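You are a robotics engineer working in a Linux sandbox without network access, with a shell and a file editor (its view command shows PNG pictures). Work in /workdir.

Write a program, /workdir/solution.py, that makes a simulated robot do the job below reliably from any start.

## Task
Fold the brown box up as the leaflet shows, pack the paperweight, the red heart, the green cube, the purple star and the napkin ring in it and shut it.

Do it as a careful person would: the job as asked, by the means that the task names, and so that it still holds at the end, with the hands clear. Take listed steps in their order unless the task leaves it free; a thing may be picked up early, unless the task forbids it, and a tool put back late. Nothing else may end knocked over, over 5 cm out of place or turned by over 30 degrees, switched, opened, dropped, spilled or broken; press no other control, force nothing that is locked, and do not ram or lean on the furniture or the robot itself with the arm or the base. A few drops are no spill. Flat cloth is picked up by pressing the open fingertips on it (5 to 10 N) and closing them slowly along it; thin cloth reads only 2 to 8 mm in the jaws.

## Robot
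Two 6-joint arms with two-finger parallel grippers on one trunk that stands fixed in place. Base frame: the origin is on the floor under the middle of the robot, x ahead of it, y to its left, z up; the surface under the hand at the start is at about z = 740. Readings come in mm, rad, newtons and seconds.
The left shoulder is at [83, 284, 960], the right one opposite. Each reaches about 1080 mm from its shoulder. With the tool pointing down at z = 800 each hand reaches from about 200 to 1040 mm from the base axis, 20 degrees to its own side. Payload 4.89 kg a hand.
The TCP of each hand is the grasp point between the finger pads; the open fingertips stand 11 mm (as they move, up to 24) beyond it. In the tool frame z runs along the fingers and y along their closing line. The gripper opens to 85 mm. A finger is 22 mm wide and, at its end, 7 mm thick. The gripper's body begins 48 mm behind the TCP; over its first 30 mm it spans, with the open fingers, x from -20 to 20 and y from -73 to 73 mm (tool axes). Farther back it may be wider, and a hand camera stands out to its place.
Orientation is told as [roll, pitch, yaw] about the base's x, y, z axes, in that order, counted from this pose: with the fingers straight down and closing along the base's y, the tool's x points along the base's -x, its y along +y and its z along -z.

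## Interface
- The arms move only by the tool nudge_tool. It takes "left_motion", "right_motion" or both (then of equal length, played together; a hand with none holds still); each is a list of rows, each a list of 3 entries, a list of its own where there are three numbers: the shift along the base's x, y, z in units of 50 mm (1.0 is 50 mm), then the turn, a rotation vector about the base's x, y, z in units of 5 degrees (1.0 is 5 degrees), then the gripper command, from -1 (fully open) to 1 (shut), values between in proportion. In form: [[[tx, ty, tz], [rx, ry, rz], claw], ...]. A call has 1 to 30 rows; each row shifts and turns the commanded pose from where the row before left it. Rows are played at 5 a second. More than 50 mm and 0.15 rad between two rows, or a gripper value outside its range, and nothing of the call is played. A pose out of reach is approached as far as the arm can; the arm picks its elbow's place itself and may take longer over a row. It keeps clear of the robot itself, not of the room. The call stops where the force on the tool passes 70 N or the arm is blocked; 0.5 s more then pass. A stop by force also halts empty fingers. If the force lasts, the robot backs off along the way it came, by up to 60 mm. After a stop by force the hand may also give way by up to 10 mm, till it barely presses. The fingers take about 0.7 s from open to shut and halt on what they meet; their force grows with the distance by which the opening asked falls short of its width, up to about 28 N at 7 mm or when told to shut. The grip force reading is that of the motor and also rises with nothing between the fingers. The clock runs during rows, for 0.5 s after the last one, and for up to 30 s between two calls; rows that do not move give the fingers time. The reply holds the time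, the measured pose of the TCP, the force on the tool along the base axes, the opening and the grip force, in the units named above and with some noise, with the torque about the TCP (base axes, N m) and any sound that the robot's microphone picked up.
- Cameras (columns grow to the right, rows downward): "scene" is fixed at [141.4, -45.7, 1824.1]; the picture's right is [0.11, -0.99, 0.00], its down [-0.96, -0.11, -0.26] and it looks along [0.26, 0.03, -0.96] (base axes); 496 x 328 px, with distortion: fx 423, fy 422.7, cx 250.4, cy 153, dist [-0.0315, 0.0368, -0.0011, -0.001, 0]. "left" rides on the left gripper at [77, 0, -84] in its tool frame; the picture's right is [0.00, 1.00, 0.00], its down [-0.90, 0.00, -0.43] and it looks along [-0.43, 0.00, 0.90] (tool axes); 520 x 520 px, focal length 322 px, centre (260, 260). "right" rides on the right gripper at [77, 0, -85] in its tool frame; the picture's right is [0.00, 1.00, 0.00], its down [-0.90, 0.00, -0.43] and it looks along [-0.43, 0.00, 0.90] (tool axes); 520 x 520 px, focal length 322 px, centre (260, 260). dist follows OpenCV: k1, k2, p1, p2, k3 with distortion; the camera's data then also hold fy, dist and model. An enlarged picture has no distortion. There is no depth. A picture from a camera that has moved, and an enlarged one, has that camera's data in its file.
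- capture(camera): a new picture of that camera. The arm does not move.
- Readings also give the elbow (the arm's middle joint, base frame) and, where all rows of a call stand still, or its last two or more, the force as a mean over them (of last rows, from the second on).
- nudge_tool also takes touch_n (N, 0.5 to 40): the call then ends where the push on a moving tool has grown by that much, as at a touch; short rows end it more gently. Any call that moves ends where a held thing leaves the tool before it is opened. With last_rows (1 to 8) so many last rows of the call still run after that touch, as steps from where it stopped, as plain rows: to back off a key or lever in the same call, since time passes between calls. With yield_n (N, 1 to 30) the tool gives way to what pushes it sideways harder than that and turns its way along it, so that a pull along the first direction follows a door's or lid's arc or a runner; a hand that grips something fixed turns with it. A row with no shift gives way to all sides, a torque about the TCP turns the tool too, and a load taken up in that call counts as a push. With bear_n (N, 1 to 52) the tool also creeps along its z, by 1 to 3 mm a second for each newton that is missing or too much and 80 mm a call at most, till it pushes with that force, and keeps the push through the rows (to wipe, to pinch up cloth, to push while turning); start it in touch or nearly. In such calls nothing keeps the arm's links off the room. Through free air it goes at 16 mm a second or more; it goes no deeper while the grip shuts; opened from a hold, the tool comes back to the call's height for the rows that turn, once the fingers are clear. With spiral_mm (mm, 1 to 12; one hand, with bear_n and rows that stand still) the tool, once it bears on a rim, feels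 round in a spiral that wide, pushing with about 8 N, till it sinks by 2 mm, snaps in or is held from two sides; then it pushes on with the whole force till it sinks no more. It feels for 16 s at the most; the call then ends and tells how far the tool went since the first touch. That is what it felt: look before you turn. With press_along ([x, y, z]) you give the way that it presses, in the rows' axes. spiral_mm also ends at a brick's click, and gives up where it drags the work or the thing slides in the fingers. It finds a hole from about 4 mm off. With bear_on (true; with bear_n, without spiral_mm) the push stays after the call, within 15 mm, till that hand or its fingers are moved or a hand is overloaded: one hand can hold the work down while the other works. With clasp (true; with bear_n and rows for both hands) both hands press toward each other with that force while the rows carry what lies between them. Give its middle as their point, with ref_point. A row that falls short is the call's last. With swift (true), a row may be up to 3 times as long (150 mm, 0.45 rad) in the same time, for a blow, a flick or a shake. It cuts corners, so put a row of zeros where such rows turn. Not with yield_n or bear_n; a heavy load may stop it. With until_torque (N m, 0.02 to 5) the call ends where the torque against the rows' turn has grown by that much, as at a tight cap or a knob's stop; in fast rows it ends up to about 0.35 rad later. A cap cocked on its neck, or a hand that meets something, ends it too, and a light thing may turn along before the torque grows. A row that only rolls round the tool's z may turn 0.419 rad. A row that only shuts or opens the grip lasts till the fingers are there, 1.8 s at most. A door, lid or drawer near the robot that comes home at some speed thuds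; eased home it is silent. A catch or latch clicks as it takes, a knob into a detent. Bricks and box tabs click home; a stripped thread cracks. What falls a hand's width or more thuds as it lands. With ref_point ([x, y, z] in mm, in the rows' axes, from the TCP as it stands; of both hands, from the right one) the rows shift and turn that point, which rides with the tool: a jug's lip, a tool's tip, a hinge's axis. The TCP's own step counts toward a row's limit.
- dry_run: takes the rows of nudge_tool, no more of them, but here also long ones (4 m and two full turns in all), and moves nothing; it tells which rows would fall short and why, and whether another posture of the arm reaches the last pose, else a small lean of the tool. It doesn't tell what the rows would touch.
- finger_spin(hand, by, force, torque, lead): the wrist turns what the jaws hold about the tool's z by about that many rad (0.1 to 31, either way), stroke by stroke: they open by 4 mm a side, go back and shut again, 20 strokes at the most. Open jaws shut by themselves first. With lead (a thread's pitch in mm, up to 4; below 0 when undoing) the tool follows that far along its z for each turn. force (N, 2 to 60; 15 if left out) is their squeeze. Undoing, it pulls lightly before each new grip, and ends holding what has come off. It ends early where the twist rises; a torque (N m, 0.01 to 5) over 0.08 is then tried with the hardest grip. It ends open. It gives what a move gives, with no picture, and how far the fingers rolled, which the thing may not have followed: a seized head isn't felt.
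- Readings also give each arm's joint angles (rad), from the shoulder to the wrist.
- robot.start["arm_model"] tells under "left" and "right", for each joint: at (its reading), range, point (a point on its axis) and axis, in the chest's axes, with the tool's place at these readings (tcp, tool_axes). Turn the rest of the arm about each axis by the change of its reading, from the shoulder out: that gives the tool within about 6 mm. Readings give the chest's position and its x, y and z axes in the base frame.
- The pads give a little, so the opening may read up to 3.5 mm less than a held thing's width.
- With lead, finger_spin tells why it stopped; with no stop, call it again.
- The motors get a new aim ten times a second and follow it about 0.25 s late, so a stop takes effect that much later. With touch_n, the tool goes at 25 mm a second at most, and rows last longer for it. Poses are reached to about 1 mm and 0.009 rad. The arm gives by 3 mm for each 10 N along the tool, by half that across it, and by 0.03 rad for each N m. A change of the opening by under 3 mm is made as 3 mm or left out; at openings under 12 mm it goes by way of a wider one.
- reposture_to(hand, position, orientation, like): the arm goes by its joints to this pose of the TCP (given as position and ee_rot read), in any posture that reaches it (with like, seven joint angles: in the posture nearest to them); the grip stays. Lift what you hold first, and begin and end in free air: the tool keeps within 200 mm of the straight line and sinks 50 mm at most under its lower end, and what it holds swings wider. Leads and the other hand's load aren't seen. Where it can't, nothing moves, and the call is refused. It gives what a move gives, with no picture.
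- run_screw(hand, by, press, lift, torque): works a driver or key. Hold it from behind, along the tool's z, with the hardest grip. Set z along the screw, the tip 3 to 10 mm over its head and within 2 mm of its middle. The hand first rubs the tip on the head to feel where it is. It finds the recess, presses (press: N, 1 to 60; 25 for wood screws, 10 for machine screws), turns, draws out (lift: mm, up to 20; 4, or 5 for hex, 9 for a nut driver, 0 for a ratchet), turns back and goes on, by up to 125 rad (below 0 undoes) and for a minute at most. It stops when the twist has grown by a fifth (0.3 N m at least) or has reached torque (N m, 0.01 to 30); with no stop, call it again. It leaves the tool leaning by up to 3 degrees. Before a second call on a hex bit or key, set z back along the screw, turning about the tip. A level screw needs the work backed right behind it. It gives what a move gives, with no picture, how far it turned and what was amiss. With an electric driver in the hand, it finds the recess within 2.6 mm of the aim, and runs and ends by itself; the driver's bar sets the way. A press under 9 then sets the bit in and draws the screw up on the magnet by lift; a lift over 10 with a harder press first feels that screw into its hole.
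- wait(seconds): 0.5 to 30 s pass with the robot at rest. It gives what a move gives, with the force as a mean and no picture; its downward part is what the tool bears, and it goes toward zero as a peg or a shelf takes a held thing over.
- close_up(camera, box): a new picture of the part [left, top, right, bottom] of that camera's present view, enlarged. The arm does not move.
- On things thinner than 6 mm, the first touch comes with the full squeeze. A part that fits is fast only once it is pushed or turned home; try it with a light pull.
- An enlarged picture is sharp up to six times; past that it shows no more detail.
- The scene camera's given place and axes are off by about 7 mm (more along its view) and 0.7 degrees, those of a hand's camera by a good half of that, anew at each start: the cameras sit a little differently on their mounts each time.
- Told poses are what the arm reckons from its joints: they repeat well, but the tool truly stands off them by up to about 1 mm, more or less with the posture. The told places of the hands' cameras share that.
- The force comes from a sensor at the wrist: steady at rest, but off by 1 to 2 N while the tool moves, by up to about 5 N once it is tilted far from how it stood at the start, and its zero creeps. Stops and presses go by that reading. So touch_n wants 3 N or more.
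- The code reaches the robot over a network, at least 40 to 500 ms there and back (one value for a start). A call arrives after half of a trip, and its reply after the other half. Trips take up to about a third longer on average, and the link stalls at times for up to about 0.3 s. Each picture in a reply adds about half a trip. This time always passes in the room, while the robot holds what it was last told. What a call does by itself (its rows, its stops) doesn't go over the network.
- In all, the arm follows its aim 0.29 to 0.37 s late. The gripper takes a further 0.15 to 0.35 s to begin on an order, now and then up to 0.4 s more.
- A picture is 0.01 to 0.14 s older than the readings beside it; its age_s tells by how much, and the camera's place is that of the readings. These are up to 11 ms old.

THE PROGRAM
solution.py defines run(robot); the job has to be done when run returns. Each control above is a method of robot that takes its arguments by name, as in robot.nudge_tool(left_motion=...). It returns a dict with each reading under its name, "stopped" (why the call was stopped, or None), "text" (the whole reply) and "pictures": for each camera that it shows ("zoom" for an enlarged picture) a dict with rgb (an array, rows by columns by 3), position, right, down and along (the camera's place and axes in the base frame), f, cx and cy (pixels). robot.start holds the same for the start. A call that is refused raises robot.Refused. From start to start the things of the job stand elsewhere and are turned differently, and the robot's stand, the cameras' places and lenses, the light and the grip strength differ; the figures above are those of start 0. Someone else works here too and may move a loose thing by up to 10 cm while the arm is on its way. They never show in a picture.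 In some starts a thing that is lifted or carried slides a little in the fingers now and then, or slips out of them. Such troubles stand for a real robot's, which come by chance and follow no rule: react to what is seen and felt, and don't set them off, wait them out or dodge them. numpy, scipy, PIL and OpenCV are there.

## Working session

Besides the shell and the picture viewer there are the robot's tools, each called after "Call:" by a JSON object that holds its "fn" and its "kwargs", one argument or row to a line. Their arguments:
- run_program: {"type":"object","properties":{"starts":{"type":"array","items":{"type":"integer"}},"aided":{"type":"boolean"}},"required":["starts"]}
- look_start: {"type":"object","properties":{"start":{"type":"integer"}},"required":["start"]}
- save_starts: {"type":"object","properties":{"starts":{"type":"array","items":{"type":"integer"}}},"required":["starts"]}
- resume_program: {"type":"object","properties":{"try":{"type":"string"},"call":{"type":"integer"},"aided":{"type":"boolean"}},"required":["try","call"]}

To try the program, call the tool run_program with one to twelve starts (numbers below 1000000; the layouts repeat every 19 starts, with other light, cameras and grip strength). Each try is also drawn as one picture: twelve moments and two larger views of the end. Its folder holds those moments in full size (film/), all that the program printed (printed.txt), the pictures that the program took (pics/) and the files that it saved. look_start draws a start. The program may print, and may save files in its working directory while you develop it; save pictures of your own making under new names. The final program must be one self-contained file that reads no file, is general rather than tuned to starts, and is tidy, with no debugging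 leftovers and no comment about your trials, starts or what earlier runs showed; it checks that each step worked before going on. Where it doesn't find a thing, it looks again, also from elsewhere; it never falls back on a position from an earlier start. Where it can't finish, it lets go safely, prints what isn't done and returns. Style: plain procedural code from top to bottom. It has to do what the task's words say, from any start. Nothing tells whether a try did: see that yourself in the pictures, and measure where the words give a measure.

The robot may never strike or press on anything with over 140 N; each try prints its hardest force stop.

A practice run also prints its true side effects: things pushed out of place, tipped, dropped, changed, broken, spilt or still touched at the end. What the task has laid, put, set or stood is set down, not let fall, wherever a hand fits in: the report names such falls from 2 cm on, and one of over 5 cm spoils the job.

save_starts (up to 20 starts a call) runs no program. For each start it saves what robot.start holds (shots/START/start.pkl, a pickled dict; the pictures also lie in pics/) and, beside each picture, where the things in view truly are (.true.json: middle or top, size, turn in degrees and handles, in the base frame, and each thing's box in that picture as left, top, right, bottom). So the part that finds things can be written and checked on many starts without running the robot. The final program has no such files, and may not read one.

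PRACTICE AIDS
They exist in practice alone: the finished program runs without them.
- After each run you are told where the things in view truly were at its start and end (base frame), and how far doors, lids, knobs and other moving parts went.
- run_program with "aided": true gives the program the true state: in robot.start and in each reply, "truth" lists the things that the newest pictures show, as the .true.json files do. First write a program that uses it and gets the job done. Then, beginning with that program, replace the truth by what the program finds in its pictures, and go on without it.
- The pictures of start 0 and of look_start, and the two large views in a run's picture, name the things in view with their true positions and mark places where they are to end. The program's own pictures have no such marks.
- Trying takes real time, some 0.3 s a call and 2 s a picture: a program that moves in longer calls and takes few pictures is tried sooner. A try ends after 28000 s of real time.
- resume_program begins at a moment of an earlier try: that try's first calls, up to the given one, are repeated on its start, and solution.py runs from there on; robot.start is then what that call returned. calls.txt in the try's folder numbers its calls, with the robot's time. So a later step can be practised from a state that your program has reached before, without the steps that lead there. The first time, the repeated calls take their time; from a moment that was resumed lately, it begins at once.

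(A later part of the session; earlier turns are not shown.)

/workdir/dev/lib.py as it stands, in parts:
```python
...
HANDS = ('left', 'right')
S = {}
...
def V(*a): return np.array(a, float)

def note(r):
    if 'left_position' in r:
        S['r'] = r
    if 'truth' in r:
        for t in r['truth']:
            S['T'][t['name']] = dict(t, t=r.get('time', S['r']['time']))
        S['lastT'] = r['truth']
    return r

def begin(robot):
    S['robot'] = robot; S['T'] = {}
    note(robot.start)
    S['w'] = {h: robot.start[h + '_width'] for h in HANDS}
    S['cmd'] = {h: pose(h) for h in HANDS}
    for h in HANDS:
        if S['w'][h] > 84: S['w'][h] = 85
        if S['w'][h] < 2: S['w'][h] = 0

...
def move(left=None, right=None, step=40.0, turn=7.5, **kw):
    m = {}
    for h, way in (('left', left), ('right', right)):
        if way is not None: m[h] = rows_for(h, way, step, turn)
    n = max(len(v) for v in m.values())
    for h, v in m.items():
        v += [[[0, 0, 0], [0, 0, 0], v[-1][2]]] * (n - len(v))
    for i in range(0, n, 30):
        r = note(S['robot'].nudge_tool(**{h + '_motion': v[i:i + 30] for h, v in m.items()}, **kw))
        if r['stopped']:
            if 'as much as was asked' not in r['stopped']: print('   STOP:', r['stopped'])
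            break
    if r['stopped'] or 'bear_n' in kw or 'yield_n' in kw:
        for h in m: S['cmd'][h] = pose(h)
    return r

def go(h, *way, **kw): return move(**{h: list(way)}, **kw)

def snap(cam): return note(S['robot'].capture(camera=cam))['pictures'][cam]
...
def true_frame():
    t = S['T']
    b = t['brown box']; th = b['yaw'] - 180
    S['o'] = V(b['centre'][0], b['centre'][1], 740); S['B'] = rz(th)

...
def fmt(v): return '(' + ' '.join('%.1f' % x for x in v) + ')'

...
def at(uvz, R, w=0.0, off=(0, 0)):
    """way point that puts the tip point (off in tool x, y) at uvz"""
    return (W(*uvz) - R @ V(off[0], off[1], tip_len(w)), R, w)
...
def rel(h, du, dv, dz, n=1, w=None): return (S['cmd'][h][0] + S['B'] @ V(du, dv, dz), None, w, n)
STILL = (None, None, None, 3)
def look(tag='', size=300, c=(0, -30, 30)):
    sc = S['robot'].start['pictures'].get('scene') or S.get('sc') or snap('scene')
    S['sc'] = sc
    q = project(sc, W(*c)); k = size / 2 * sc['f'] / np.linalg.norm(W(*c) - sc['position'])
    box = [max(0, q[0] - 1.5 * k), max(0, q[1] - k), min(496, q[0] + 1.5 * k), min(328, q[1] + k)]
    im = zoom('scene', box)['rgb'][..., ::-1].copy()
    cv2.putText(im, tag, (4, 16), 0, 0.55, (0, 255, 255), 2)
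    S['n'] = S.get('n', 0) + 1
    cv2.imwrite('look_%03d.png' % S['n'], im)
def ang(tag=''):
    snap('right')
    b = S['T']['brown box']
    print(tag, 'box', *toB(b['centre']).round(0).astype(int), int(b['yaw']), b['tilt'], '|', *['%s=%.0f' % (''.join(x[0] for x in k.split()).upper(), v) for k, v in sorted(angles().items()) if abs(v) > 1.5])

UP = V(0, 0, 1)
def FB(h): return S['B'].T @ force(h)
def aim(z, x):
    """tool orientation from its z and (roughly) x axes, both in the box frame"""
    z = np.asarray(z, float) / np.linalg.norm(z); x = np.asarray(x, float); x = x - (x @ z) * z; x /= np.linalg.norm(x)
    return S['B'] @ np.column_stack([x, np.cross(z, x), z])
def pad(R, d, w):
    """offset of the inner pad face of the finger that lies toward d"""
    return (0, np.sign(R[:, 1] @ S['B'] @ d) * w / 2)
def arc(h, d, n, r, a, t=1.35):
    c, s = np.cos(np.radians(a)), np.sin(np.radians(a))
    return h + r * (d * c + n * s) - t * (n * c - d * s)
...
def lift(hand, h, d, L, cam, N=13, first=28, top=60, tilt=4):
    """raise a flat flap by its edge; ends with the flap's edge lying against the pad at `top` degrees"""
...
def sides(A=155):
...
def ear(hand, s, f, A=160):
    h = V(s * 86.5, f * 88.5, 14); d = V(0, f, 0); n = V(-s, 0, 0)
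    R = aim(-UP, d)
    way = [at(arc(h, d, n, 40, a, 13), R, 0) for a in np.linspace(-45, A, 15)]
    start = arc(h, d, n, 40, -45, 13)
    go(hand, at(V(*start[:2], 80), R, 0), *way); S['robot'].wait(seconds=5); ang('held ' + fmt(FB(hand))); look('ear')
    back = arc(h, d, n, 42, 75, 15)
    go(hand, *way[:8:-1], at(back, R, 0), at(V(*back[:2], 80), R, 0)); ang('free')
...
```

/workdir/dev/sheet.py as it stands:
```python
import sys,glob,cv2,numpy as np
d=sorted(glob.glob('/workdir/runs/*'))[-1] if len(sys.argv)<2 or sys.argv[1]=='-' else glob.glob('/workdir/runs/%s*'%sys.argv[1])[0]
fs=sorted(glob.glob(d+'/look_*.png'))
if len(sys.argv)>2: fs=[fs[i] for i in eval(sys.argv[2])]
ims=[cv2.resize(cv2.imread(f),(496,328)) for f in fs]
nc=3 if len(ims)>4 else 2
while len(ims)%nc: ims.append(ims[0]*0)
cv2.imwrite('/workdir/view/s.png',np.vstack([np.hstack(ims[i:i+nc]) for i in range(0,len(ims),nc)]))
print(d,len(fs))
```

View /workdir/view/s.png

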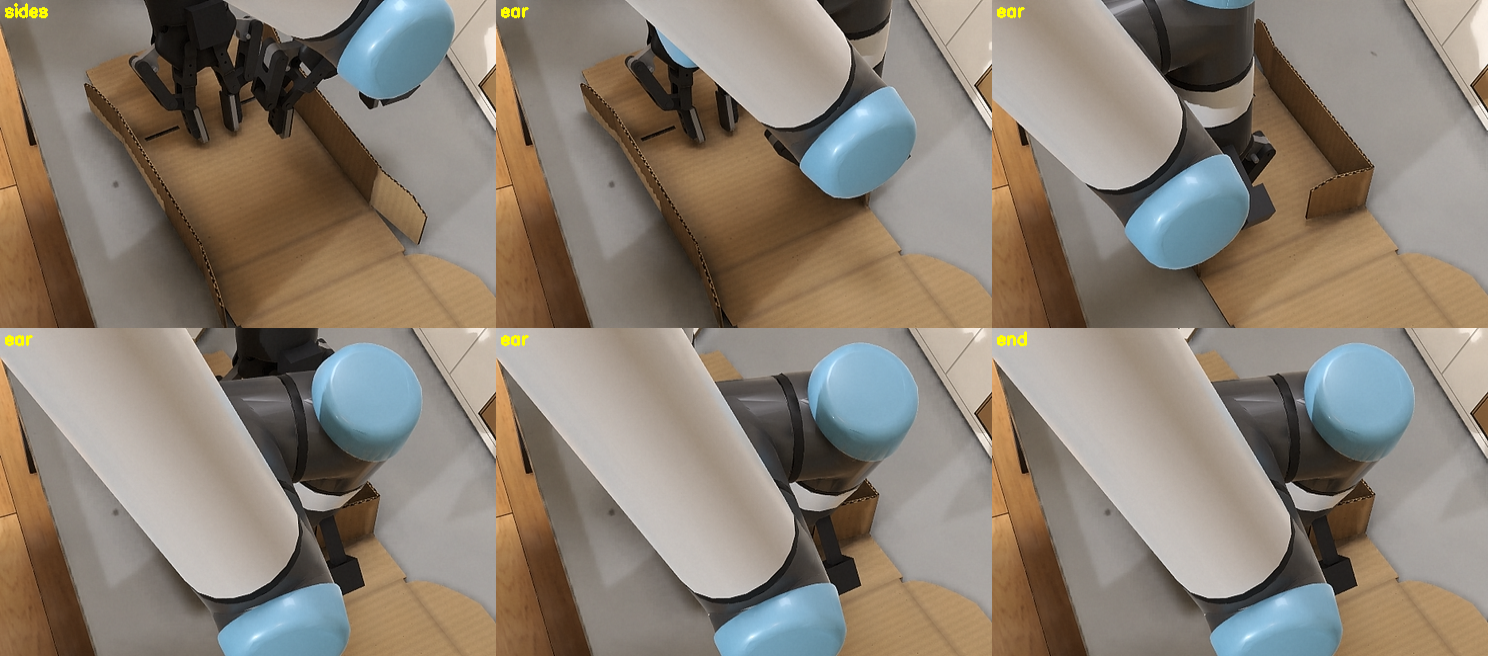

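```bash
cd /workdir
python3 - <<'EOF'
s=open('dev/lib.py').read()
s=s.replace("""        r = note(S['robot'].nudge_tool(**{h + '_motion': v[i:i + 30] for h, v in m.items()}, **kw))
""","""        r = note(S['robot'].nudge_tool(**{h + '_motion': v[i:i + 30] for h, v in m.items()}, **kw))
""")
s=s.replace("""    sc = S['robot'].start['pictures'].get('scene') or S.get('sc') or snap('scene')""","""    sc = S['robot'].start.get('pictures', {}).get('scene') or S.get('sc') or snap('scene')""")
s=s.replace("""    note(robot.start)
""","""    note(robot.start)
    if 'left_position' not in robot.start or 'brown box' not in S['T']:
        note(robot.wait(seconds=0.5)); snap('scene')
""")
s=s.replace("S['w'] = {h: robot.start[h + '_width'] for h in HANDS}","S['w'] = {h: S['r'][h + '_width'] for h in HANDS}")
s=s.replace("t=r.get('time', S['r']['time'])","")
s+='''
def cam(hand, tag=''):
    im = snap(hand)['rgb'][..., ::-1].copy()[:344]
    cv2.putText(im, tag, (4, 16), 0, 0.55, (0, 255, 255), 2)
    S['n'] = S.get('n', 0) + 1
    cv2.imwrite('look_%03d.png' % S['n'], im)
def lean(deg, d, cam): return aim(-UP * np.cos(np.radians(deg)) - d * np.sin(np.radians(deg)), cam)
'''
open('dev/lib.py','w').write(s)
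EOF
cat > dev/e4.py <<'EOF'

def run(robot):
    begin(robot); true_frame()
    d = V(0, 1, 0); h = V(0, 91.5, 1.35); c = V(-1, 0, 0)
    go('left', at((0, 170, 90), lean(4, d, c), 85))
    R, off = lift('left', h, d, 112, c, N=6, first=36, top=60)
    way = [at(arc(h, d, UP, 95, a), R, 85, off) for a in (70, 80, 90, 98)]
    go('left', *way); robot.wait(seconds=4); ang('up ' + fmt(FB('left')))
    go('left', *way[::-1], at(arc(h, d, UP, 125, 50), R, 85, off), rel('left', 0, 50, 60)); ang('free'); cam('right')
    R = lean(25, d, c); off = pad(R, -d, 85)
    go('left', at((0, 185, 130), R, 85, off), at(arc(h, d, UP, 98, 42, 8), R, 85, off), *[at(arc(h, d, UP, 98, a, 8), R, 85, off) for a in (55, 70, 80, 90)]); ang(fmt(FB('left')))
    H = V(0, 88, 54.5)
    for phi in (20, 40, 60, 80, 100, 115):
        go('left', at(arc(H, UP, -d, 42, phi, 8 - 7 * min(1, phi / 90)), R, 85, off) + (3,), STILL); ang('%d ' % phi + fmt(FB('left')))
    cam('right'); cam('left')
    for vi, zi, w, t in ((55, 30, 55, 20), (62, 27, 38, 15), (70, 25, 25, 8), (76, 25, 17, 4), (80, 25, 13, 0), (83.3, 25, 9, 0), (88, 25, 0, 0)):
        R = lean(t, d, c)
        go('left', at((0, vi, zi), R, w, pad(R, -d, w)) + (4,), STILL); ang('w%d %.1f ' % (w, S['r']['left_width']) + fmt(FB('left')))
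        if 'click' in S['r']['text']: print([l for l in S['r']['text'].split('\n') if 'click' in l])
    cam('right'); cam('left')
    go('left', at((0, 88, 25), R, 40) + (4,), STILL, at((0, 88, 90), R, 40)); ang('free'); cam('right'); cam('left')
EOF
cat dev/lib.py dev/e4.py > solution.py
```

```text
(no output)
```

Call:
{"fn": "resume_program", "kwargs": {
  "try": "016_start3",
  "call": 65,
  "aided": true
}}

```text
start 3: the program ran to its end; ended at 242 s after 60 calls; force stops 0; side effects: box is still touched; picture: runs/017_start3/film.png
truly, at the start (base frame, mm): brown box middle [436.0, -164.0, 741.0], turned -172.0 degrees; paperweight middle [517.0, 177.0, 757.0], turned 46.0 degrees; brown box inside top [436.0, -166.0, 743.0], turned -172.0 degrees; red heart middle [433.0, 152.0, 757.0], turned 57.0 degrees; green cube middle [453.0, 238.0, 762.0], turned 68.0 degrees; purple star middle [366.0, 214.0, 757.0], turned 79.0 degrees; napkin ring middle [389.0, 299.0, 759.0], turned 90.0 degrees; teal t-shirt middle [707.0, 518.0, 786.0], its own corners (two of the hem, then the upper outer ends) [[712.0, 546.0, 786.0], [614.0, 508.0, 741.0], [690.0, 544.0, 741.0], [780.0, 399.0, 741.0]], the middle of its top edge [695.0, 489.0, 747.0], 12% lying open; brown box left side middle [548.0, -149.0, 741.0], turned to 0.0 degrees (shut 90.0, open 0.0); brown box left back ear middle [564.0, -265.0, 741.0], turned to 0.0 degrees (shut 90.0, open 0.0); brown box back wall middle [452.0, -281.0, 741.0], turned to -0.0 degrees (shut 90.0, open 0.0); brown box left front ear middle [532.0, -32.0, 741.0], turned to -0.0 degrees (shut 90.0, open 0.0); box leaflet middle [791.0, -82.0, 873.0], turned -93.0 degrees; brown box front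 wall middle [420.0, -47.0, 741.0], turned to -0.0 degrees (shut 90.0, open 0.0); brown box wall top middle [415.0, -18.0, 741.0], turned to -0.0 degrees (shut 90.0, open 0.0); brown box right side middle [324.0, -180.0, 741.0], turned to 0.0 degrees (shut 90.0, open 0.0)
truly, at the end (base frame, mm): brown box middle [440.0, -164.0, 741.0], turned -171.0 degrees; brown box inside top [440.0, -166.0, 743.0], turned -171.0 degrees; green cube middle [453.0, 238.0, 762.0], turned 68.0 degrees; brown box inner wall middle [425.0, -66.0, 799.0], turned to 70.3 degrees (shut 90.0, open 0.0); brown box right back ear middle [393.0, -257.0, 770.0], turned to 97.6 degrees (shut 90.0, open 0.0); brown box left back ear middle [510.0, -239.0, 770.0], turned to 96.9 degrees (shut 90.0, open 0.0); brown box back wall middle [457.0, -281.0, 742.0], turned to 0.3 degrees (shut 90.0, open 0.0); brown box wall top middle [421.0, -42.0, 787.0], turned to 36.9 degrees (shut 90.0, open 0.0); brown box front wall middle [423.0, -58.0, 763.0], turned to 52.4 degrees (shut 90.0, open 0.0); brown box right side middle [352.0, -178.0, 768.0], turned to 85.5 degrees (shut 90.0, open 0.0); brown box right front ear middle [368.0, -85.0, 770.0], turned to 88.3 degrees (shut 90.0, open 0.0); brown box left front ear middle [484.0, -68.0, 770.0], turned to 88.6 degrees (shut 90.0, open 0.0); brown box left side middle [527.0, -151.0, 768.0], turned to 86.5 degrees (shut 90.0, open 0.0); brown box lid middle [474.0, -393.0, 742.0], turned to -0.3 degrees (shut 90.0, open 0.0); brown box right lid wing middle [373.0, -412.0, 742.0], turned to 0.0 degrees (shut 90.0, open 0.0); brown box left lid wing middle [576.0, -381.0, 742.0], turned to 0.0 degrees (shut 90.0, open 0.0)
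truly, parts that move: brown box left side turns from 90 (shut) to 0 (open) degrees: 0 at the start, 0 to 146.8 on the way, 86.5 at the end; brown box left back ear turns from 90 (shut) to 0 (open) degrees: 0 at the start, -27.9 to 164.9 on the way, 96.9 at the end; brown box back wall turns from 90 (shut) to 0 (open) degrees: -0 at the start, -0 to 0.3 on the way, 0.3 at the end; brown box left front ear turns from 90 (shut) to 0 (open) degrees: -0 at the start, -27.9 to 162.8 on the way, 88.6 at the end; brown box front wall turns from 90 (shut) to 0 (open) degrees: -0 at the start, -0 to 91 on the way, 52.4 at the end; brown box wall top turns from 90 (shut) to 0 (open) degrees: -0 at the start, -0 to 65.5 on the way, 36.9 at the end; brown box right side turns from 90 (shut) to 0 (open) degrees: 0 at the start, 0 to 145.3 on the way, 85.5 at the end; brown box right back ear turns from 90 (shut) to 0 (open) degrees: 0 at the start, -24.8 to 165 on the way, 97.6 at the end
hook (0.5 200.9 0.2) (-0.2 7.9 4.0) -> (0.6 177.6 66.6) (-0.5 0.8 0.5)  box 0 0 1 -172 0 | LBE=97 LFE=96 RBE=98 RFE=97 RS=85
hook (0.5 201.2 0.3) (-0.4 7.6 4.1) -> (0.6 143.6 83.8) (-0.4 0.5 0.8)  box 0 0 1 -172 0 | LBE=97 LFE=96 LS=85 RBE=98 RFE=97 RS=85 WT=5
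hook (0.6 200.7 0.6) (-0.1 6.6 6.8) -> (0.3 177.6 66.3) (-0.6 0.5 0.4)  box 0 0 1 -172 0 | FW=4 LBE=97 LFE=96 RBE=98 RFE=97 RS=85 WT=6
hook (0.9 199.8 0.3) (-0.6 4.2 6.5) -> (0.5 144.0 83.8) (0.5 2.4 0.8)  box 0 0 1 -171 0 | FW=47 IW=8 LBE=97 LFE=96 RBE=98 RFE=97 RS=85 WT=18
up (0.5 1.6 1.1) box 0 -1 1 -171 0 | FW=88 IW=6 LBE=97 LFE=96 LS=85 RBE=98 RS=85 WT=14
free box 0 -1 1 -171 0 | FW=48 IW=2 LBE=97 LS=85 RBE=98 RFE=97 RS=85 WT=8
(-1.5 1.7 1.2) box 0 -1 1 -171 0 | FW=84 IW=3 LBE=97 LFE=96 LS=85 RBE=98 RS=85 WT=10
20 (-1.2 2.5 1.8) box 0 -1 1 -171 0 | FW=91 IW=6 LBE=97 LFE=96 RBE=98 RFE=97 RS=85 WT=15
40 (-3.1 2.9 4.6) box 0 -1 1 -171 0 | FW=91 IW=12 LBE=97 LFE=99 RBE=98 RFE=98 RS=85 WT=24
60 (-1.1 2.7 5.0) box 0 -1 1 -171 0 | FW=91 IW=13 LBE=97 LFE=99 RBE=98 RFE=98 RS=85 WT=44
80 (-1.2 2.0 4.8) box 0 -1 1 -171 0 | FW=91 IW=13 LBE=97 LFE=99 RBE=98 RFE=99 RS=85 WT=66
100 (-2.0 1.3 8.7) box 0 -1 1 -171 0 | FW=91 IW=43 LBE=97 LFE=97 RBE=98 RFE=97 RS=85 WT=59
115 (-3.6 -0.2 6.7) box 0 -1 1 -171 0 | FW=91 IW=54 LBE=97 LFE=94 RBE=98 RFE=94 RS=86 WT=64
w55 55.6 (-1.5 -0.1 3.6) box 0 -1 1 -171 0 | FW=88 IW=68 LBE=97 LFE=90 RBE=98 RFE=90 RS=87 WT=66
w38 38.8 (-1.0 -3.0 1.4) box 0 -1 1 -171 0 | FW=88 IW=79 LBE=97 LFE=89 RBE=98 RFE=89 RS=87 WT=65
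w25 25.2 (-1.0 -3.4 0.3) box 0 -1 1 -171 0 | FW=88 IW=91 LBE=97 LFE=89 RBE=98 RFE=89 RS=87 WT=64
   STOP: stopped in row 7 (left hand): the held thing left the tool; the commanded pose is now the measured one
w17 16.8 (-1.0 -0.5 1.9) box 0 0 1 -171 0 | FW=89 IW=104 LBE=97 LFE=90 RBE=98 RFE=90 RS=88 WT=62
w13 13.6 (2.0 -2.1 0.0) box 0 0 1 -171 0 | FW=90 IW=110 LBE=97 LFE=90 RBE=98 RFE=90 RS=88 WT=62
   STOP: stopped in row 7 (left hand): the held thing left the tool; the commanded pose is now the measured one
w9 10.4 (1.1 -1.3 0.8) box 0 0 1 -171 0 | FW=90 IW=117 LBE=97 LFE=90 RBE=98 RFE=90 RS=88 WT=60
w0 9.2 (1.3 -0.9 0.4) box 1 0 1 -171 0 | FW=90 IW=120 LBE=97 LFE=90 RBE=98 RFE=90 RS=88 WT=60
free box 1 0 1 -171 0 | FW=52 IW=70 LBE=97 LFE=89 RBE=98 RFE=88 RS=86 WT=37
```

```bash
cd /workdir; python3 dev/sheet.py
```

```text
/workdir/runs/017_start3 7
```

View /workdir/view/s.png

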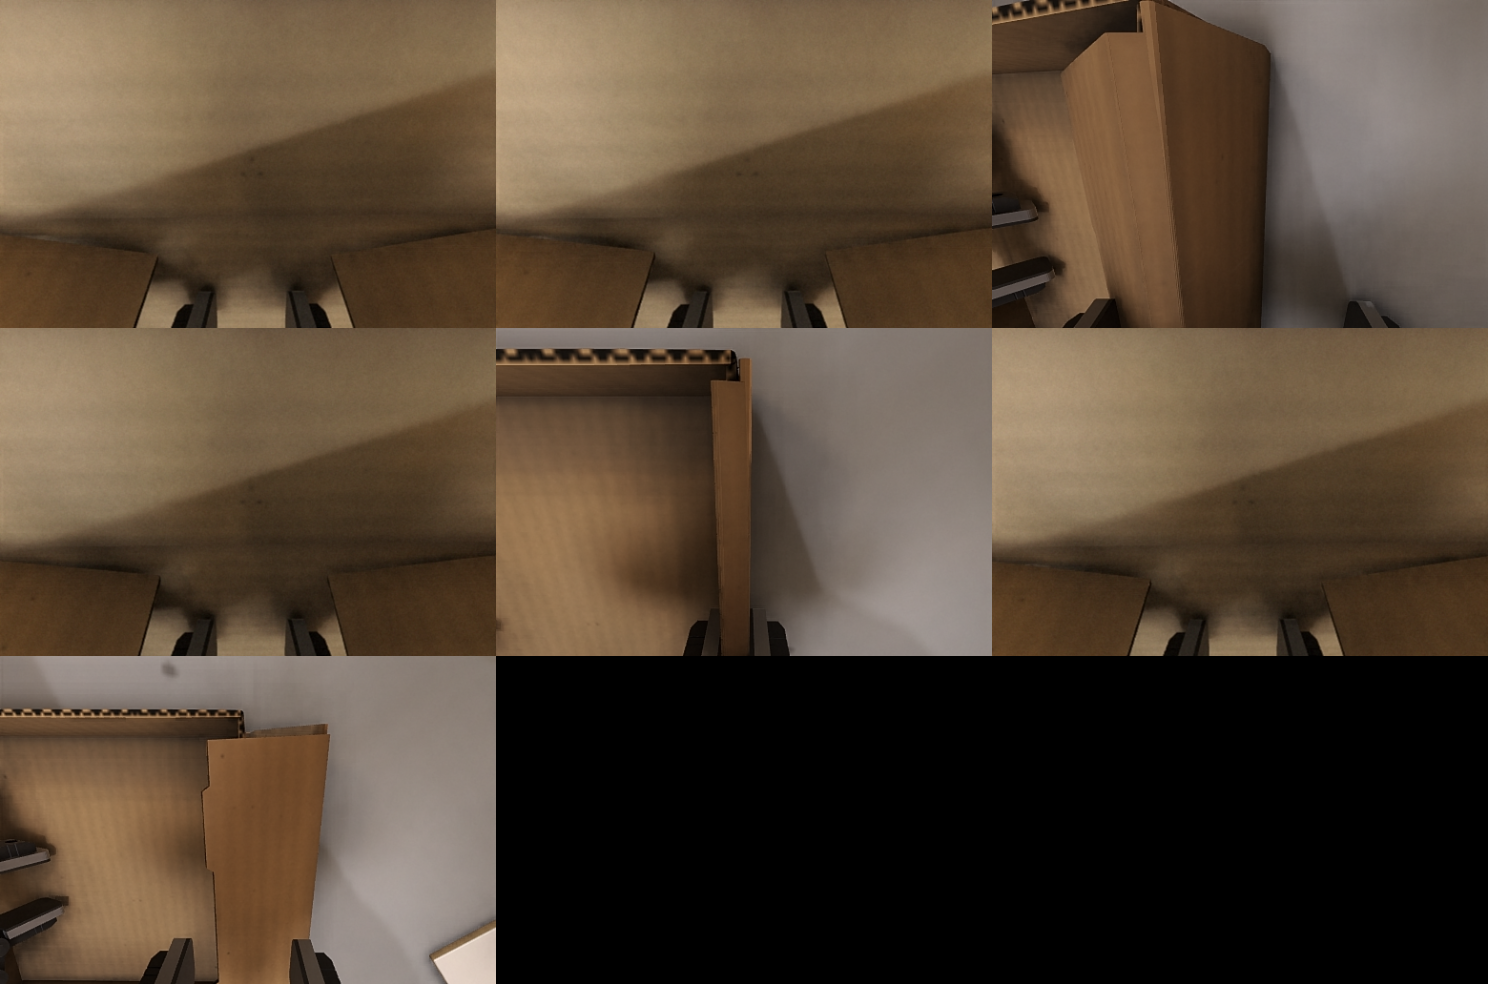

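```bash
cd /workdir; ls; cat dev/lib.py
```

```text
dev
pics
runs
shots
solution.py
start0
view
import numpy as np
import cv2
from scipy.spatial.transform import Rotation as Rot

R_DOWN = np.diag([-1.0, 1.0, -1.0])
HANDS = ('left', 'right')
S = {}

def rx(d): return Rot.from_euler('x', d, degrees=True).as_matrix()
def ry(d): return Rot.from_euler('y', d, degrees=True).as_matrix()
def rz(d): return Rot.from_euler('z', d, degrees=True).as_matrix()
def rv(axis, d): return Rot.from_rotvec(np.radians(d) * np.asarray(axis, float) / np.linalg.norm(axis)).as_matrix()
def V(*a): return np.array(a, float)

def note(r):
    if 'left_position' in r:
        S['r'] = r
    if 'truth' in r:
        for t in r['truth']:
            S['T'][t['name']] = dict(t, )
        S['lastT'] = r['truth']
    return r

def begin(robot):
    S['robot'] = robot; S['T'] = {}
    note(robot.start)
    if 'left_position' not in robot.start or 'brown box' not in S['T']:
        note(robot.wait(seconds=0.5)); snap('scene')
    S['w'] = {h: S['r'][h + '_width'] for h in HANDS}
    S['cmd'] = {h: pose(h) for h in HANDS}
    for h in HANDS:
        if S['w'][h] > 84: S['w'][h] = 85
        if S['w'][h] < 2: S['w'][h] = 0

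def pose(h):
    r = S['r']
    return np.array(r[h + '_position'], float), Rot.from_euler('xyz', r[h + '_ee_rot']).as_matrix() @ R_DOWN

def force(h): return np.array(S['r'][h + '_ft_force'], float)
def claw(w): return float(np.clip(1 - 2 * w / 85.0, -1, 1))

def rows_for(h, way, step=40.0, turn=7.5):
    """way: list of (p, R, w[, n])"""
    p, R = S['cmd'][h]; w = S['w'][h]
    rows = []
    for item in way:
        q, Q, w2 = item[:3]
        q = p if q is None else np.asarray(q, float); Q = R if Q is None else Q; w2 = w if w2 is None else w2
        d = q - p; a = Rot.from_matrix(Q @ R.T).as_rotvec(degrees=True)
        n = max(1, int(np.ceil(np.linalg.norm(d) / step)), int(np.ceil(np.linalg.norm(a) / turn)), item[3] if len(item) > 3 else 1)
        for i in range(n):
            rows.append([list(d / n / 50), list(a / n / 5), claw(w + (w2 - w) * (i + 1) / n)])
        p, R, w = q, Q, w2
    S['w'][h] = w; S['cmd'][h] = (p, R)
    return rows

def move(left=None, right=None, step=40.0, turn=7.5, **kw):
    m = {}
    for h, way in (('left', left), ('right', right)):
        if way is not None: m[h] = rows_for(h, way, step, turn)
    n = max(len(v) for v in m.values())
    for h, v in m.items():
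        v += [[[0, 0, 0], [0, 0, 0], v[-1][2]]] * (n - len(v))
    for i in range(0, n, 30):
        r = note(S['robot'].nudge_tool(**{h + '_motion': v[i:i + 30] for h, v in m.items()}, **kw))
        if r['stopped']:
            if 'as much as was asked' not in r['stopped']: print('   STOP:', r['stopped'])
            break
    if r['stopped'] or 'bear_n' in kw or 'yield_n' in kw:
        for h in m: S['cmd'][h] = pose(h)
    return r

def go(h, *way, **kw): return move(**{h: list(way)}, **kw)

def snap(cam): return note(S['robot'].capture(camera=cam))['pictures'][cam]
def zoom(cam, box): return note(S['robot'].close_up(camera=cam, box=[int(b) for b in box]))['pictures']['zoom']

def project(pic, P):
    d = np.asarray(P, float) - pic['position']
    z = d @ pic['along']; x = d @ pic['right'] / z; y = d @ pic['down'] / z
    if 'dist' in pic:
        k1, k2, p1, p2, k3 = pic['dist']; r2 = x * x + y * y; g = 1 + r2 * (k1 + r2 * (k2 + r2 * k3))
        x, y = x * g + 2 * p1 * x * y + p2 * (r2 + 2 * x * x), y * g + p1 * (r2 + 2 * y * y) + 2 * p2 * x * y
    return np.stack([pic['cx'] + pic['f'] * x, pic['cy'] + pic.get('fy', pic['f']) * y], -1)

def true_frame():
    t = S['T']
    b = t['brown box']; th = b['yaw'] - 180
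    S['o'] = V(b['centre'][0], b['centre'][1], 740); S['B'] = rz(th)

def W(u, v, z): return S['o'] + S['B'] @ V(u, v, z)
def toB(p): return S['B'].T @ (np.asarray(p, float) - S['o'])
def angles(): return {t['name'][10:]: t['now'] for t in S['lastT'] if 'moves' in t}
def show(h, tag=''):
    p, R = pose(h)
    print(tag, h[0], 'tip', fmt(tipB(h)), 'err', fmt(S['B'].T @ (p - S['cmd'][h][0])), 'F', fmt(S['B'].T @ force(h)), 'w', S['r'][h + '_width'])
def fmt(v): return '(' + ' '.join('%.1f' % x for x in v) + ')'

def tip_len(w): return 11.0 + np.sqrt(57.5 ** 2 - (w / 2 - 5.7) ** 2) - 44.1
def tool(yaw, pitch=0.0, roll=0.0):
    """box-frame orientation: yaw about z; pitch about tool y (tip toward -x tool for +), roll about tool x"""
    return S['B'] @ rz(yaw) @ R_DOWN @ ry(-pitch) @ rx(roll)
def at(uvz, R, w=0.0, off=(0, 0)):
    """way point that puts the tip point (off in tool x, y) at uvz"""
    return (W(*uvz) - R @ V(off[0], off[1], tip_len(w)), R, w)
def tipB(h, off=(0, 0)):
    p, R = pose(h); return toB(p + R @ V(off[0], off[1], tip_len(S['w'][h])))
def rel(h, du, dv, dz, n=1, w=None): return (S['cmd'][h][0] + S['B'] @ V(du, dv, dz), None, w, n)
STILL = (None, None, None, 3)
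def look(tag='', size=300, c=(0, -30, 30)):
    sc = S['robot'].start.get('pictures', {}).get('scene') or S.get('sc') or snap('scene')
    S['sc'] = sc
    q = project(sc, W(*c)); k = size / 2 * sc['f'] / np.linalg.norm(W(*c) - sc['position'])
    box = [max(0, q[0] - 1.5 * k), max(0, q[1] - k), min(496, q[0] + 1.5 * k), min(328, q[1] + k)]
    im = zoom('scene', box)['rgb'][..., ::-1].copy()
    cv2.putText(im, tag, (4, 16), 0, 0.55, (0, 255, 255), 2)
    S['n'] = S.get('n', 0) + 1
    cv2.imwrite('look_%03d.png' % S['n'], im)
def ang(tag=''):
    snap('right')
    b = S['T']['brown box']
    print(tag, 'box', *toB(b['centre']).round(0).astype(int), int(b['yaw']), b['tilt'], '|', *['%s=%.0f' % (''.join(x[0] for x in k.split()).upper(), v) for k, v in sorted(angles().items()) if abs(v) > 1.5])

UP = V(0, 0, 1)
def FB(h): return S['B'].T @ force(h)
def aim(z, x):
    """tool orientation from its z and (roughly) x axes, both in the box frame"""
    z = np.asarray(z, float) / np.linalg.norm(z); x = np.asarray(x, float); x = x - (x @ z) * z; x /= np.linalg.norm(x)
    return S['B'] @ np.column_stack([x, np.cross(z, x), z])
def pad(R, d, w):
    """offset of the inner pad face of the finger that lies toward d"""
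    return (0, np.sign(R[:, 1] @ S['B'] @ d) * w / 2)
def arc(h, d, n, r, a, t=1.35):
    c, s = np.cos(np.radians(a)), np.sin(np.radians(a))
    return h + r * (d * c + n * s) - t * (n * c - d * s)
def hold(hand, uv, away, n=35, w=85, lean=25):
    away = V(*away, 0)
    R = aim(-UP * np.cos(np.radians(lean)) - away * np.sin(np.radians(lean)), away)
    z = tipB(hand)[2]
    go(hand, at((*uv, max(z, 90)), R, w), at((*uv, 14), R, w))
    go(hand, rel(hand, 0, 0, -14, 8), touch_n=4)
    go(hand, STILL, bear_n=n, bear_on=True, press_along=[0, 0, -1])
def push_edge(hand, d, N):
    for j in range(6):
        f = FB(hand) @ d
        if f > N: break
        go(hand, rel(hand, *(-d * np.clip((N + 1 - f) / 2.2, 1, 4))), STILL)
def lift(hand, h, d, L, cam, N=13, first=28, top=60, tilt=4):
    """raise a flat flap by its edge; ends with the flap's edge lying against the pad at `top` degrees"""
    R = aim(-UP * np.cos(np.radians(tilt)) - d * np.sin(np.radians(tilt)), cam); off = pad(R, d, 85)
    e = h + d * L; e[2] = 0
    go(hand, at(e + d * 6 + UP * max(20, tipB(hand)[2]), R, 85, off), at(e + d * 6 + UP * 5, R, 85, off))
    go(hand, rel(hand, 0, 0, -8, 6), touch_n=3)
    low = S['cmd'][hand][0]
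    for k in range(4):
        go(hand, (low + S['B'] @ (-UP * 1.5), None, None), (low + S['B'] @ (-d * 10 - UP * 1.5), None, None, 3), STILL)
        push_edge(hand, d, N if k % 2 == 0 else N * 0.7)
        print('hook', fmt(tipB(hand, off)), fmt(FB(hand)), end=' ')
        p0 = S['cmd'][hand][0]
        a0 = 0 if k % 2 == 0 else 7
        go(hand, *[(p0 + S['B'] @ (arc(UP * 1.5, d, UP, L, a, 0) - arc(UP * 0, d, UP, L, a0, 0)), None, None) for a in np.linspace(a0, first if k % 2 == 0 else top, 8)[1:]])
        print('->', fmt(tipB(hand, off)), fmt(FB(hand)), end=' '); ang()
        if k % 2 and FB(hand) @ d > 1.0: return R, off
        go(hand, (V(*low[:2], S['cmd'][hand][0][2]), None, None))
    raise RuntimeError('hook')
def sides(A=155):
    go('right', at((-100, -40, 200), tool(45), 85))
    hold('left', (0, 55), (0, 1), 40, w=30)
    for s in (-1, 1):
        d = V(s, 0, 0); h = V(s * 86.5, -35, 1.35)
        R, off = lift('right', h, d, 53, V(0, -1, 0))
        way = [at(arc(h, d, UP, 43, a), R, 85, off) for a in np.linspace(85, A, 8)]
        go('right', *way); S['robot'].wait(seconds=5); ang('held ' + fmt(FB('right')))
        go('right', *way[::-2], at(h + d * 20 + UP * 45, R, 85, off), at(h + d * 20 + UP * 80, R, 85, off)); ang('free')
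def ear(hand, s, f, A=160):
    h = V(s * 86.5, f * 88.5, 14); d = V(0, f, 0); n = V(-s, 0, 0)
    R = aim(-UP, d)
    way = [at(arc(h, d, n, 40, a, 13), R, 0) for a in np.linspace(-45, A, 15)]
    start = arc(h, d, n, 40, -45, 13)
    go(hand, at(V(*start[:2], 80), R, 0), *way); S['robot'].wait(seconds=5); ang('held ' + fmt(FB(hand))); look('ear')
    back = arc(h, d, n, 42, 75, 15)
    go(hand, *way[:8:-1], at(back, R, 0), at(V(*back[:2], 80), R, 0)); ang('free')
def let_go(hand, to):
    S['cmd'][hand] = pose(hand)
    go(hand, rel(hand, 0, 0, 15), rel(hand, 0, 0, 100)); go(hand, at(to, aim(-UP, V(0, np.sign(to[1]), 0)), S['w'][hand]))

def cam(hand, tag=''):
    im = snap(hand)['rgb'][..., ::-1].copy()[:344]
    cv2.putText(im, tag, (4, 16), 0, 0.55, (0, 255, 255), 2)
    S['n'] = S.get('n', 0) + 1
    cv2.imwrite('look_%03d.png' % S['n'], im)
def lean(deg, d, cam): return aim(-UP * np.cos(np.radians(deg)) - d * np.sin(np.radians(deg)), cam)
```

```bash
cd /workdir; ls dev; cat dev/e4.py; cat dev/layouts.py; cat dev/sheet.py; ls runs 2>/dev/null; ls -d */
```

```text
e1.py
e2.py
e3.py
e4.py
grip.py
layouts.py
lib.py
ortho.py
sheet.py

def run(robot):
    begin(robot); true_frame()
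    d = V(0, 1, 0); h = V(0, 91.5, 1.35); c = V(-1, 0, 0)
    go('left', at((0, 170, 90), lean(4, d, c), 85))
    R, off = lift('left', h, d, 112, c, N=6, first=36, top=60)
    way = [at(arc(h, d, UP, 95, a), R, 85, off) for a in (70, 80, 90, 98)]
    go('left', *way); robot.wait(seconds=4); ang('up ' + fmt(FB('left')))
    go('left', *way[::-1], at(arc(h, d, UP, 125, 50), R, 85, off), rel('left', 0, 50, 60)); ang('free'); cam('right')
    R = lean(25, d, c); off = pad(R, -d, 85)
    go('left', at((0, 185, 130), R, 85, off), at(arc(h, d, UP, 98, 42, 8), R, 85, off), *[at(arc(h, d, UP, 98, a, 8), R, 85, off) for a in (55, 70, 80, 90)]); ang(fmt(FB('left')))
    H = V(0, 88, 54.5)
    for phi in (20, 40, 60, 80, 100, 115):
        go('left', at(arc(H, UP, -d, 42, phi, 8 - 7 * min(1, phi / 90)), R, 85, off) + (3,), STILL); ang('%d ' % phi + fmt(FB('left')))
    cam('right'); cam('left')
    for vi, zi, w, t in ((55, 30, 55, 20), (62, 27, 38, 15), (70, 25, 25, 8), (76, 25, 17, 4), (80, 25, 13, 0), (83.3, 25, 9, 0), (88, 25, 0, 0)):
        R = lean(t, d, c)
        go('left', at((0, vi, zi), R, w, pad(R, -d, w)) + (4,), STILL); ang('w%d %.1f ' % (w, S['r']['left_width']) + fmt(FB('left')))
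        if 'click' in S['r']['text']: print([l for l in S['r']['text'].split('\n') if 'click' in l])
    cam('right'); cam('left')
    go('left', at((0, 88, 25), R, 40) + (4,), STILL, at((0, 88, 90), R, 40)); ang('free'); cam('right'); cam('left')
import json,pickle,sys,numpy as np
sys.path.insert(0,'/workdir/dev')
from lib import rz,V
def truth(i):
    T={}
    for c in ['scene','left','right']:
        for t in json.load(open(f'/workdir/shots/{i}/pics/000_{c}.true.json'))['things']: T[t['name']]=t
    if 'small carrying board' not in T:
        p=T['paperweight']; c=V(*p['centre'])+rz(p['yaw'])@V(-39,88,0)
        T['small carrying board']=dict(centre=list(c),yaw=p['yaw'],size=[150,250,8])
    if 'box leaflet' not in T: T['box leaflet']=dict(centre=[860,-80,873],yaw=-90,size=[420,193,265])
    return T
HALF=[(64,206.5),(80.5,203.5),(84,151.7),(87.5,144.7),(89,147),(128,147),(138,127),(139.5,88.5),(139.5,-88.5),(138,-127),(128,-147),(89,-147),(82,-150),(105,-168),(126.5,-201),(126.5,-293),(82,-310),(82,-317.7),(77,-317.7),(66,-361.5)]
OUT=np.array(HALF+[(-u,v) for u,v in HALF[::-1]])
def rect(t):
    a,b=t['size'][:2]; return np.array([V(*t['centre'])+rz(t['yaw'])@V(x*a/2,y*b/2,0) for x,y in [(1,1),(1,-1),(-1,-1),(-1,1)]])
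if __name__=='__main__':
    import cv2
    ims=[]
    for i in range(19):
        T=truth(i); b=T['brown box']; B=rz(b['yaw']-180); o=V(*b['centre'])
        if i==1: print((V(*T['small carrying board']['centre'])-T['paperweight']['centre'])@rz(T['paperweight']['yaw']))
        im=np.full((330,380,3),255,np.uint8)
        px=lambda P:np.stack([170-P[...,1]*0.33,215-P[...,0]*0.33],-1).round().astype(np.int32)
        tb=lambda P:(np.asarray(P)-o)@B
        cv2.fillPoly(im,[px(OUT)],(120,170,210))
        res=[]
        for n in ['small carrying board','box leaflet']:
            q=tb(rect(T[n])); cv2.polylines(im,[px(q)],True,(0,0,0))
            for pt in ([(0,204),(-140,0),(140,0),(100,150),(-100,150)] if n[0]=='s' else [(140,-40),(140,60),(100,150),(100,-150),(0,-362)]):
                res.append(int(-cv2.pointPolygonTest(q[:,:2].astype(np.float32),pt,True)))
        for n in ['paperweight','red heart','green cube','purple star','napkin ring']:
            cv2.circle(im,tuple(px(tb(T[n]['centre']))),8,(0,0,200),1)
        for y in (420,-420): cv2.circle(im,tuple(px(tb(V(60,y,0)))),20,(200,100,0),2)
        cv2.putText(im,str(i),(5,20),0,0.7,(0,0,0),2); ims.append(im)
        print(i,'board',res[:5],'leaflet',res[5:])
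    ims.append(im*0)
    cv2.imwrite('/workdir/view/a.png',np.vstack([np.hstack(ims[r:r+5]) for r in range(0,20,5)]))
import sys,glob,cv2,numpy as np
d=sorted(glob.glob('/workdir/runs/*'))[-1] if len(sys.argv)<2 or sys.argv[1]=='-' else glob.glob('/workdir/runs/%s*'%sys.argv[1])[0]
fs=sorted(glob.glob(d+'/look_*.png'))
if len(sys.argv)>2: fs=[fs[i] for i in eval(sys.argv[2])]
ims=[cv2.resize(cv2.imread(f),(496,328)) for f in fs]
nc=3 if len(ims)>4 else 2
while len(ims)%nc: ims.append(ims[0]*0)
cv2.imwrite('/workdir/view/s.png',np.vstack([np.hstack(ims[i:i+nc]) for i in range(0,len(ims),nc)]))
print(d,len(fs))
002_start7
003_start8
004_start3
005_start3
006_start3
007_start3
008_start3
009_start3
010_start3
011_start3
012_start3
013_start3
014_start3
015_start3
016_start3
017_start3
dev/
pics/
runs/
shots/
start0/
view/
```

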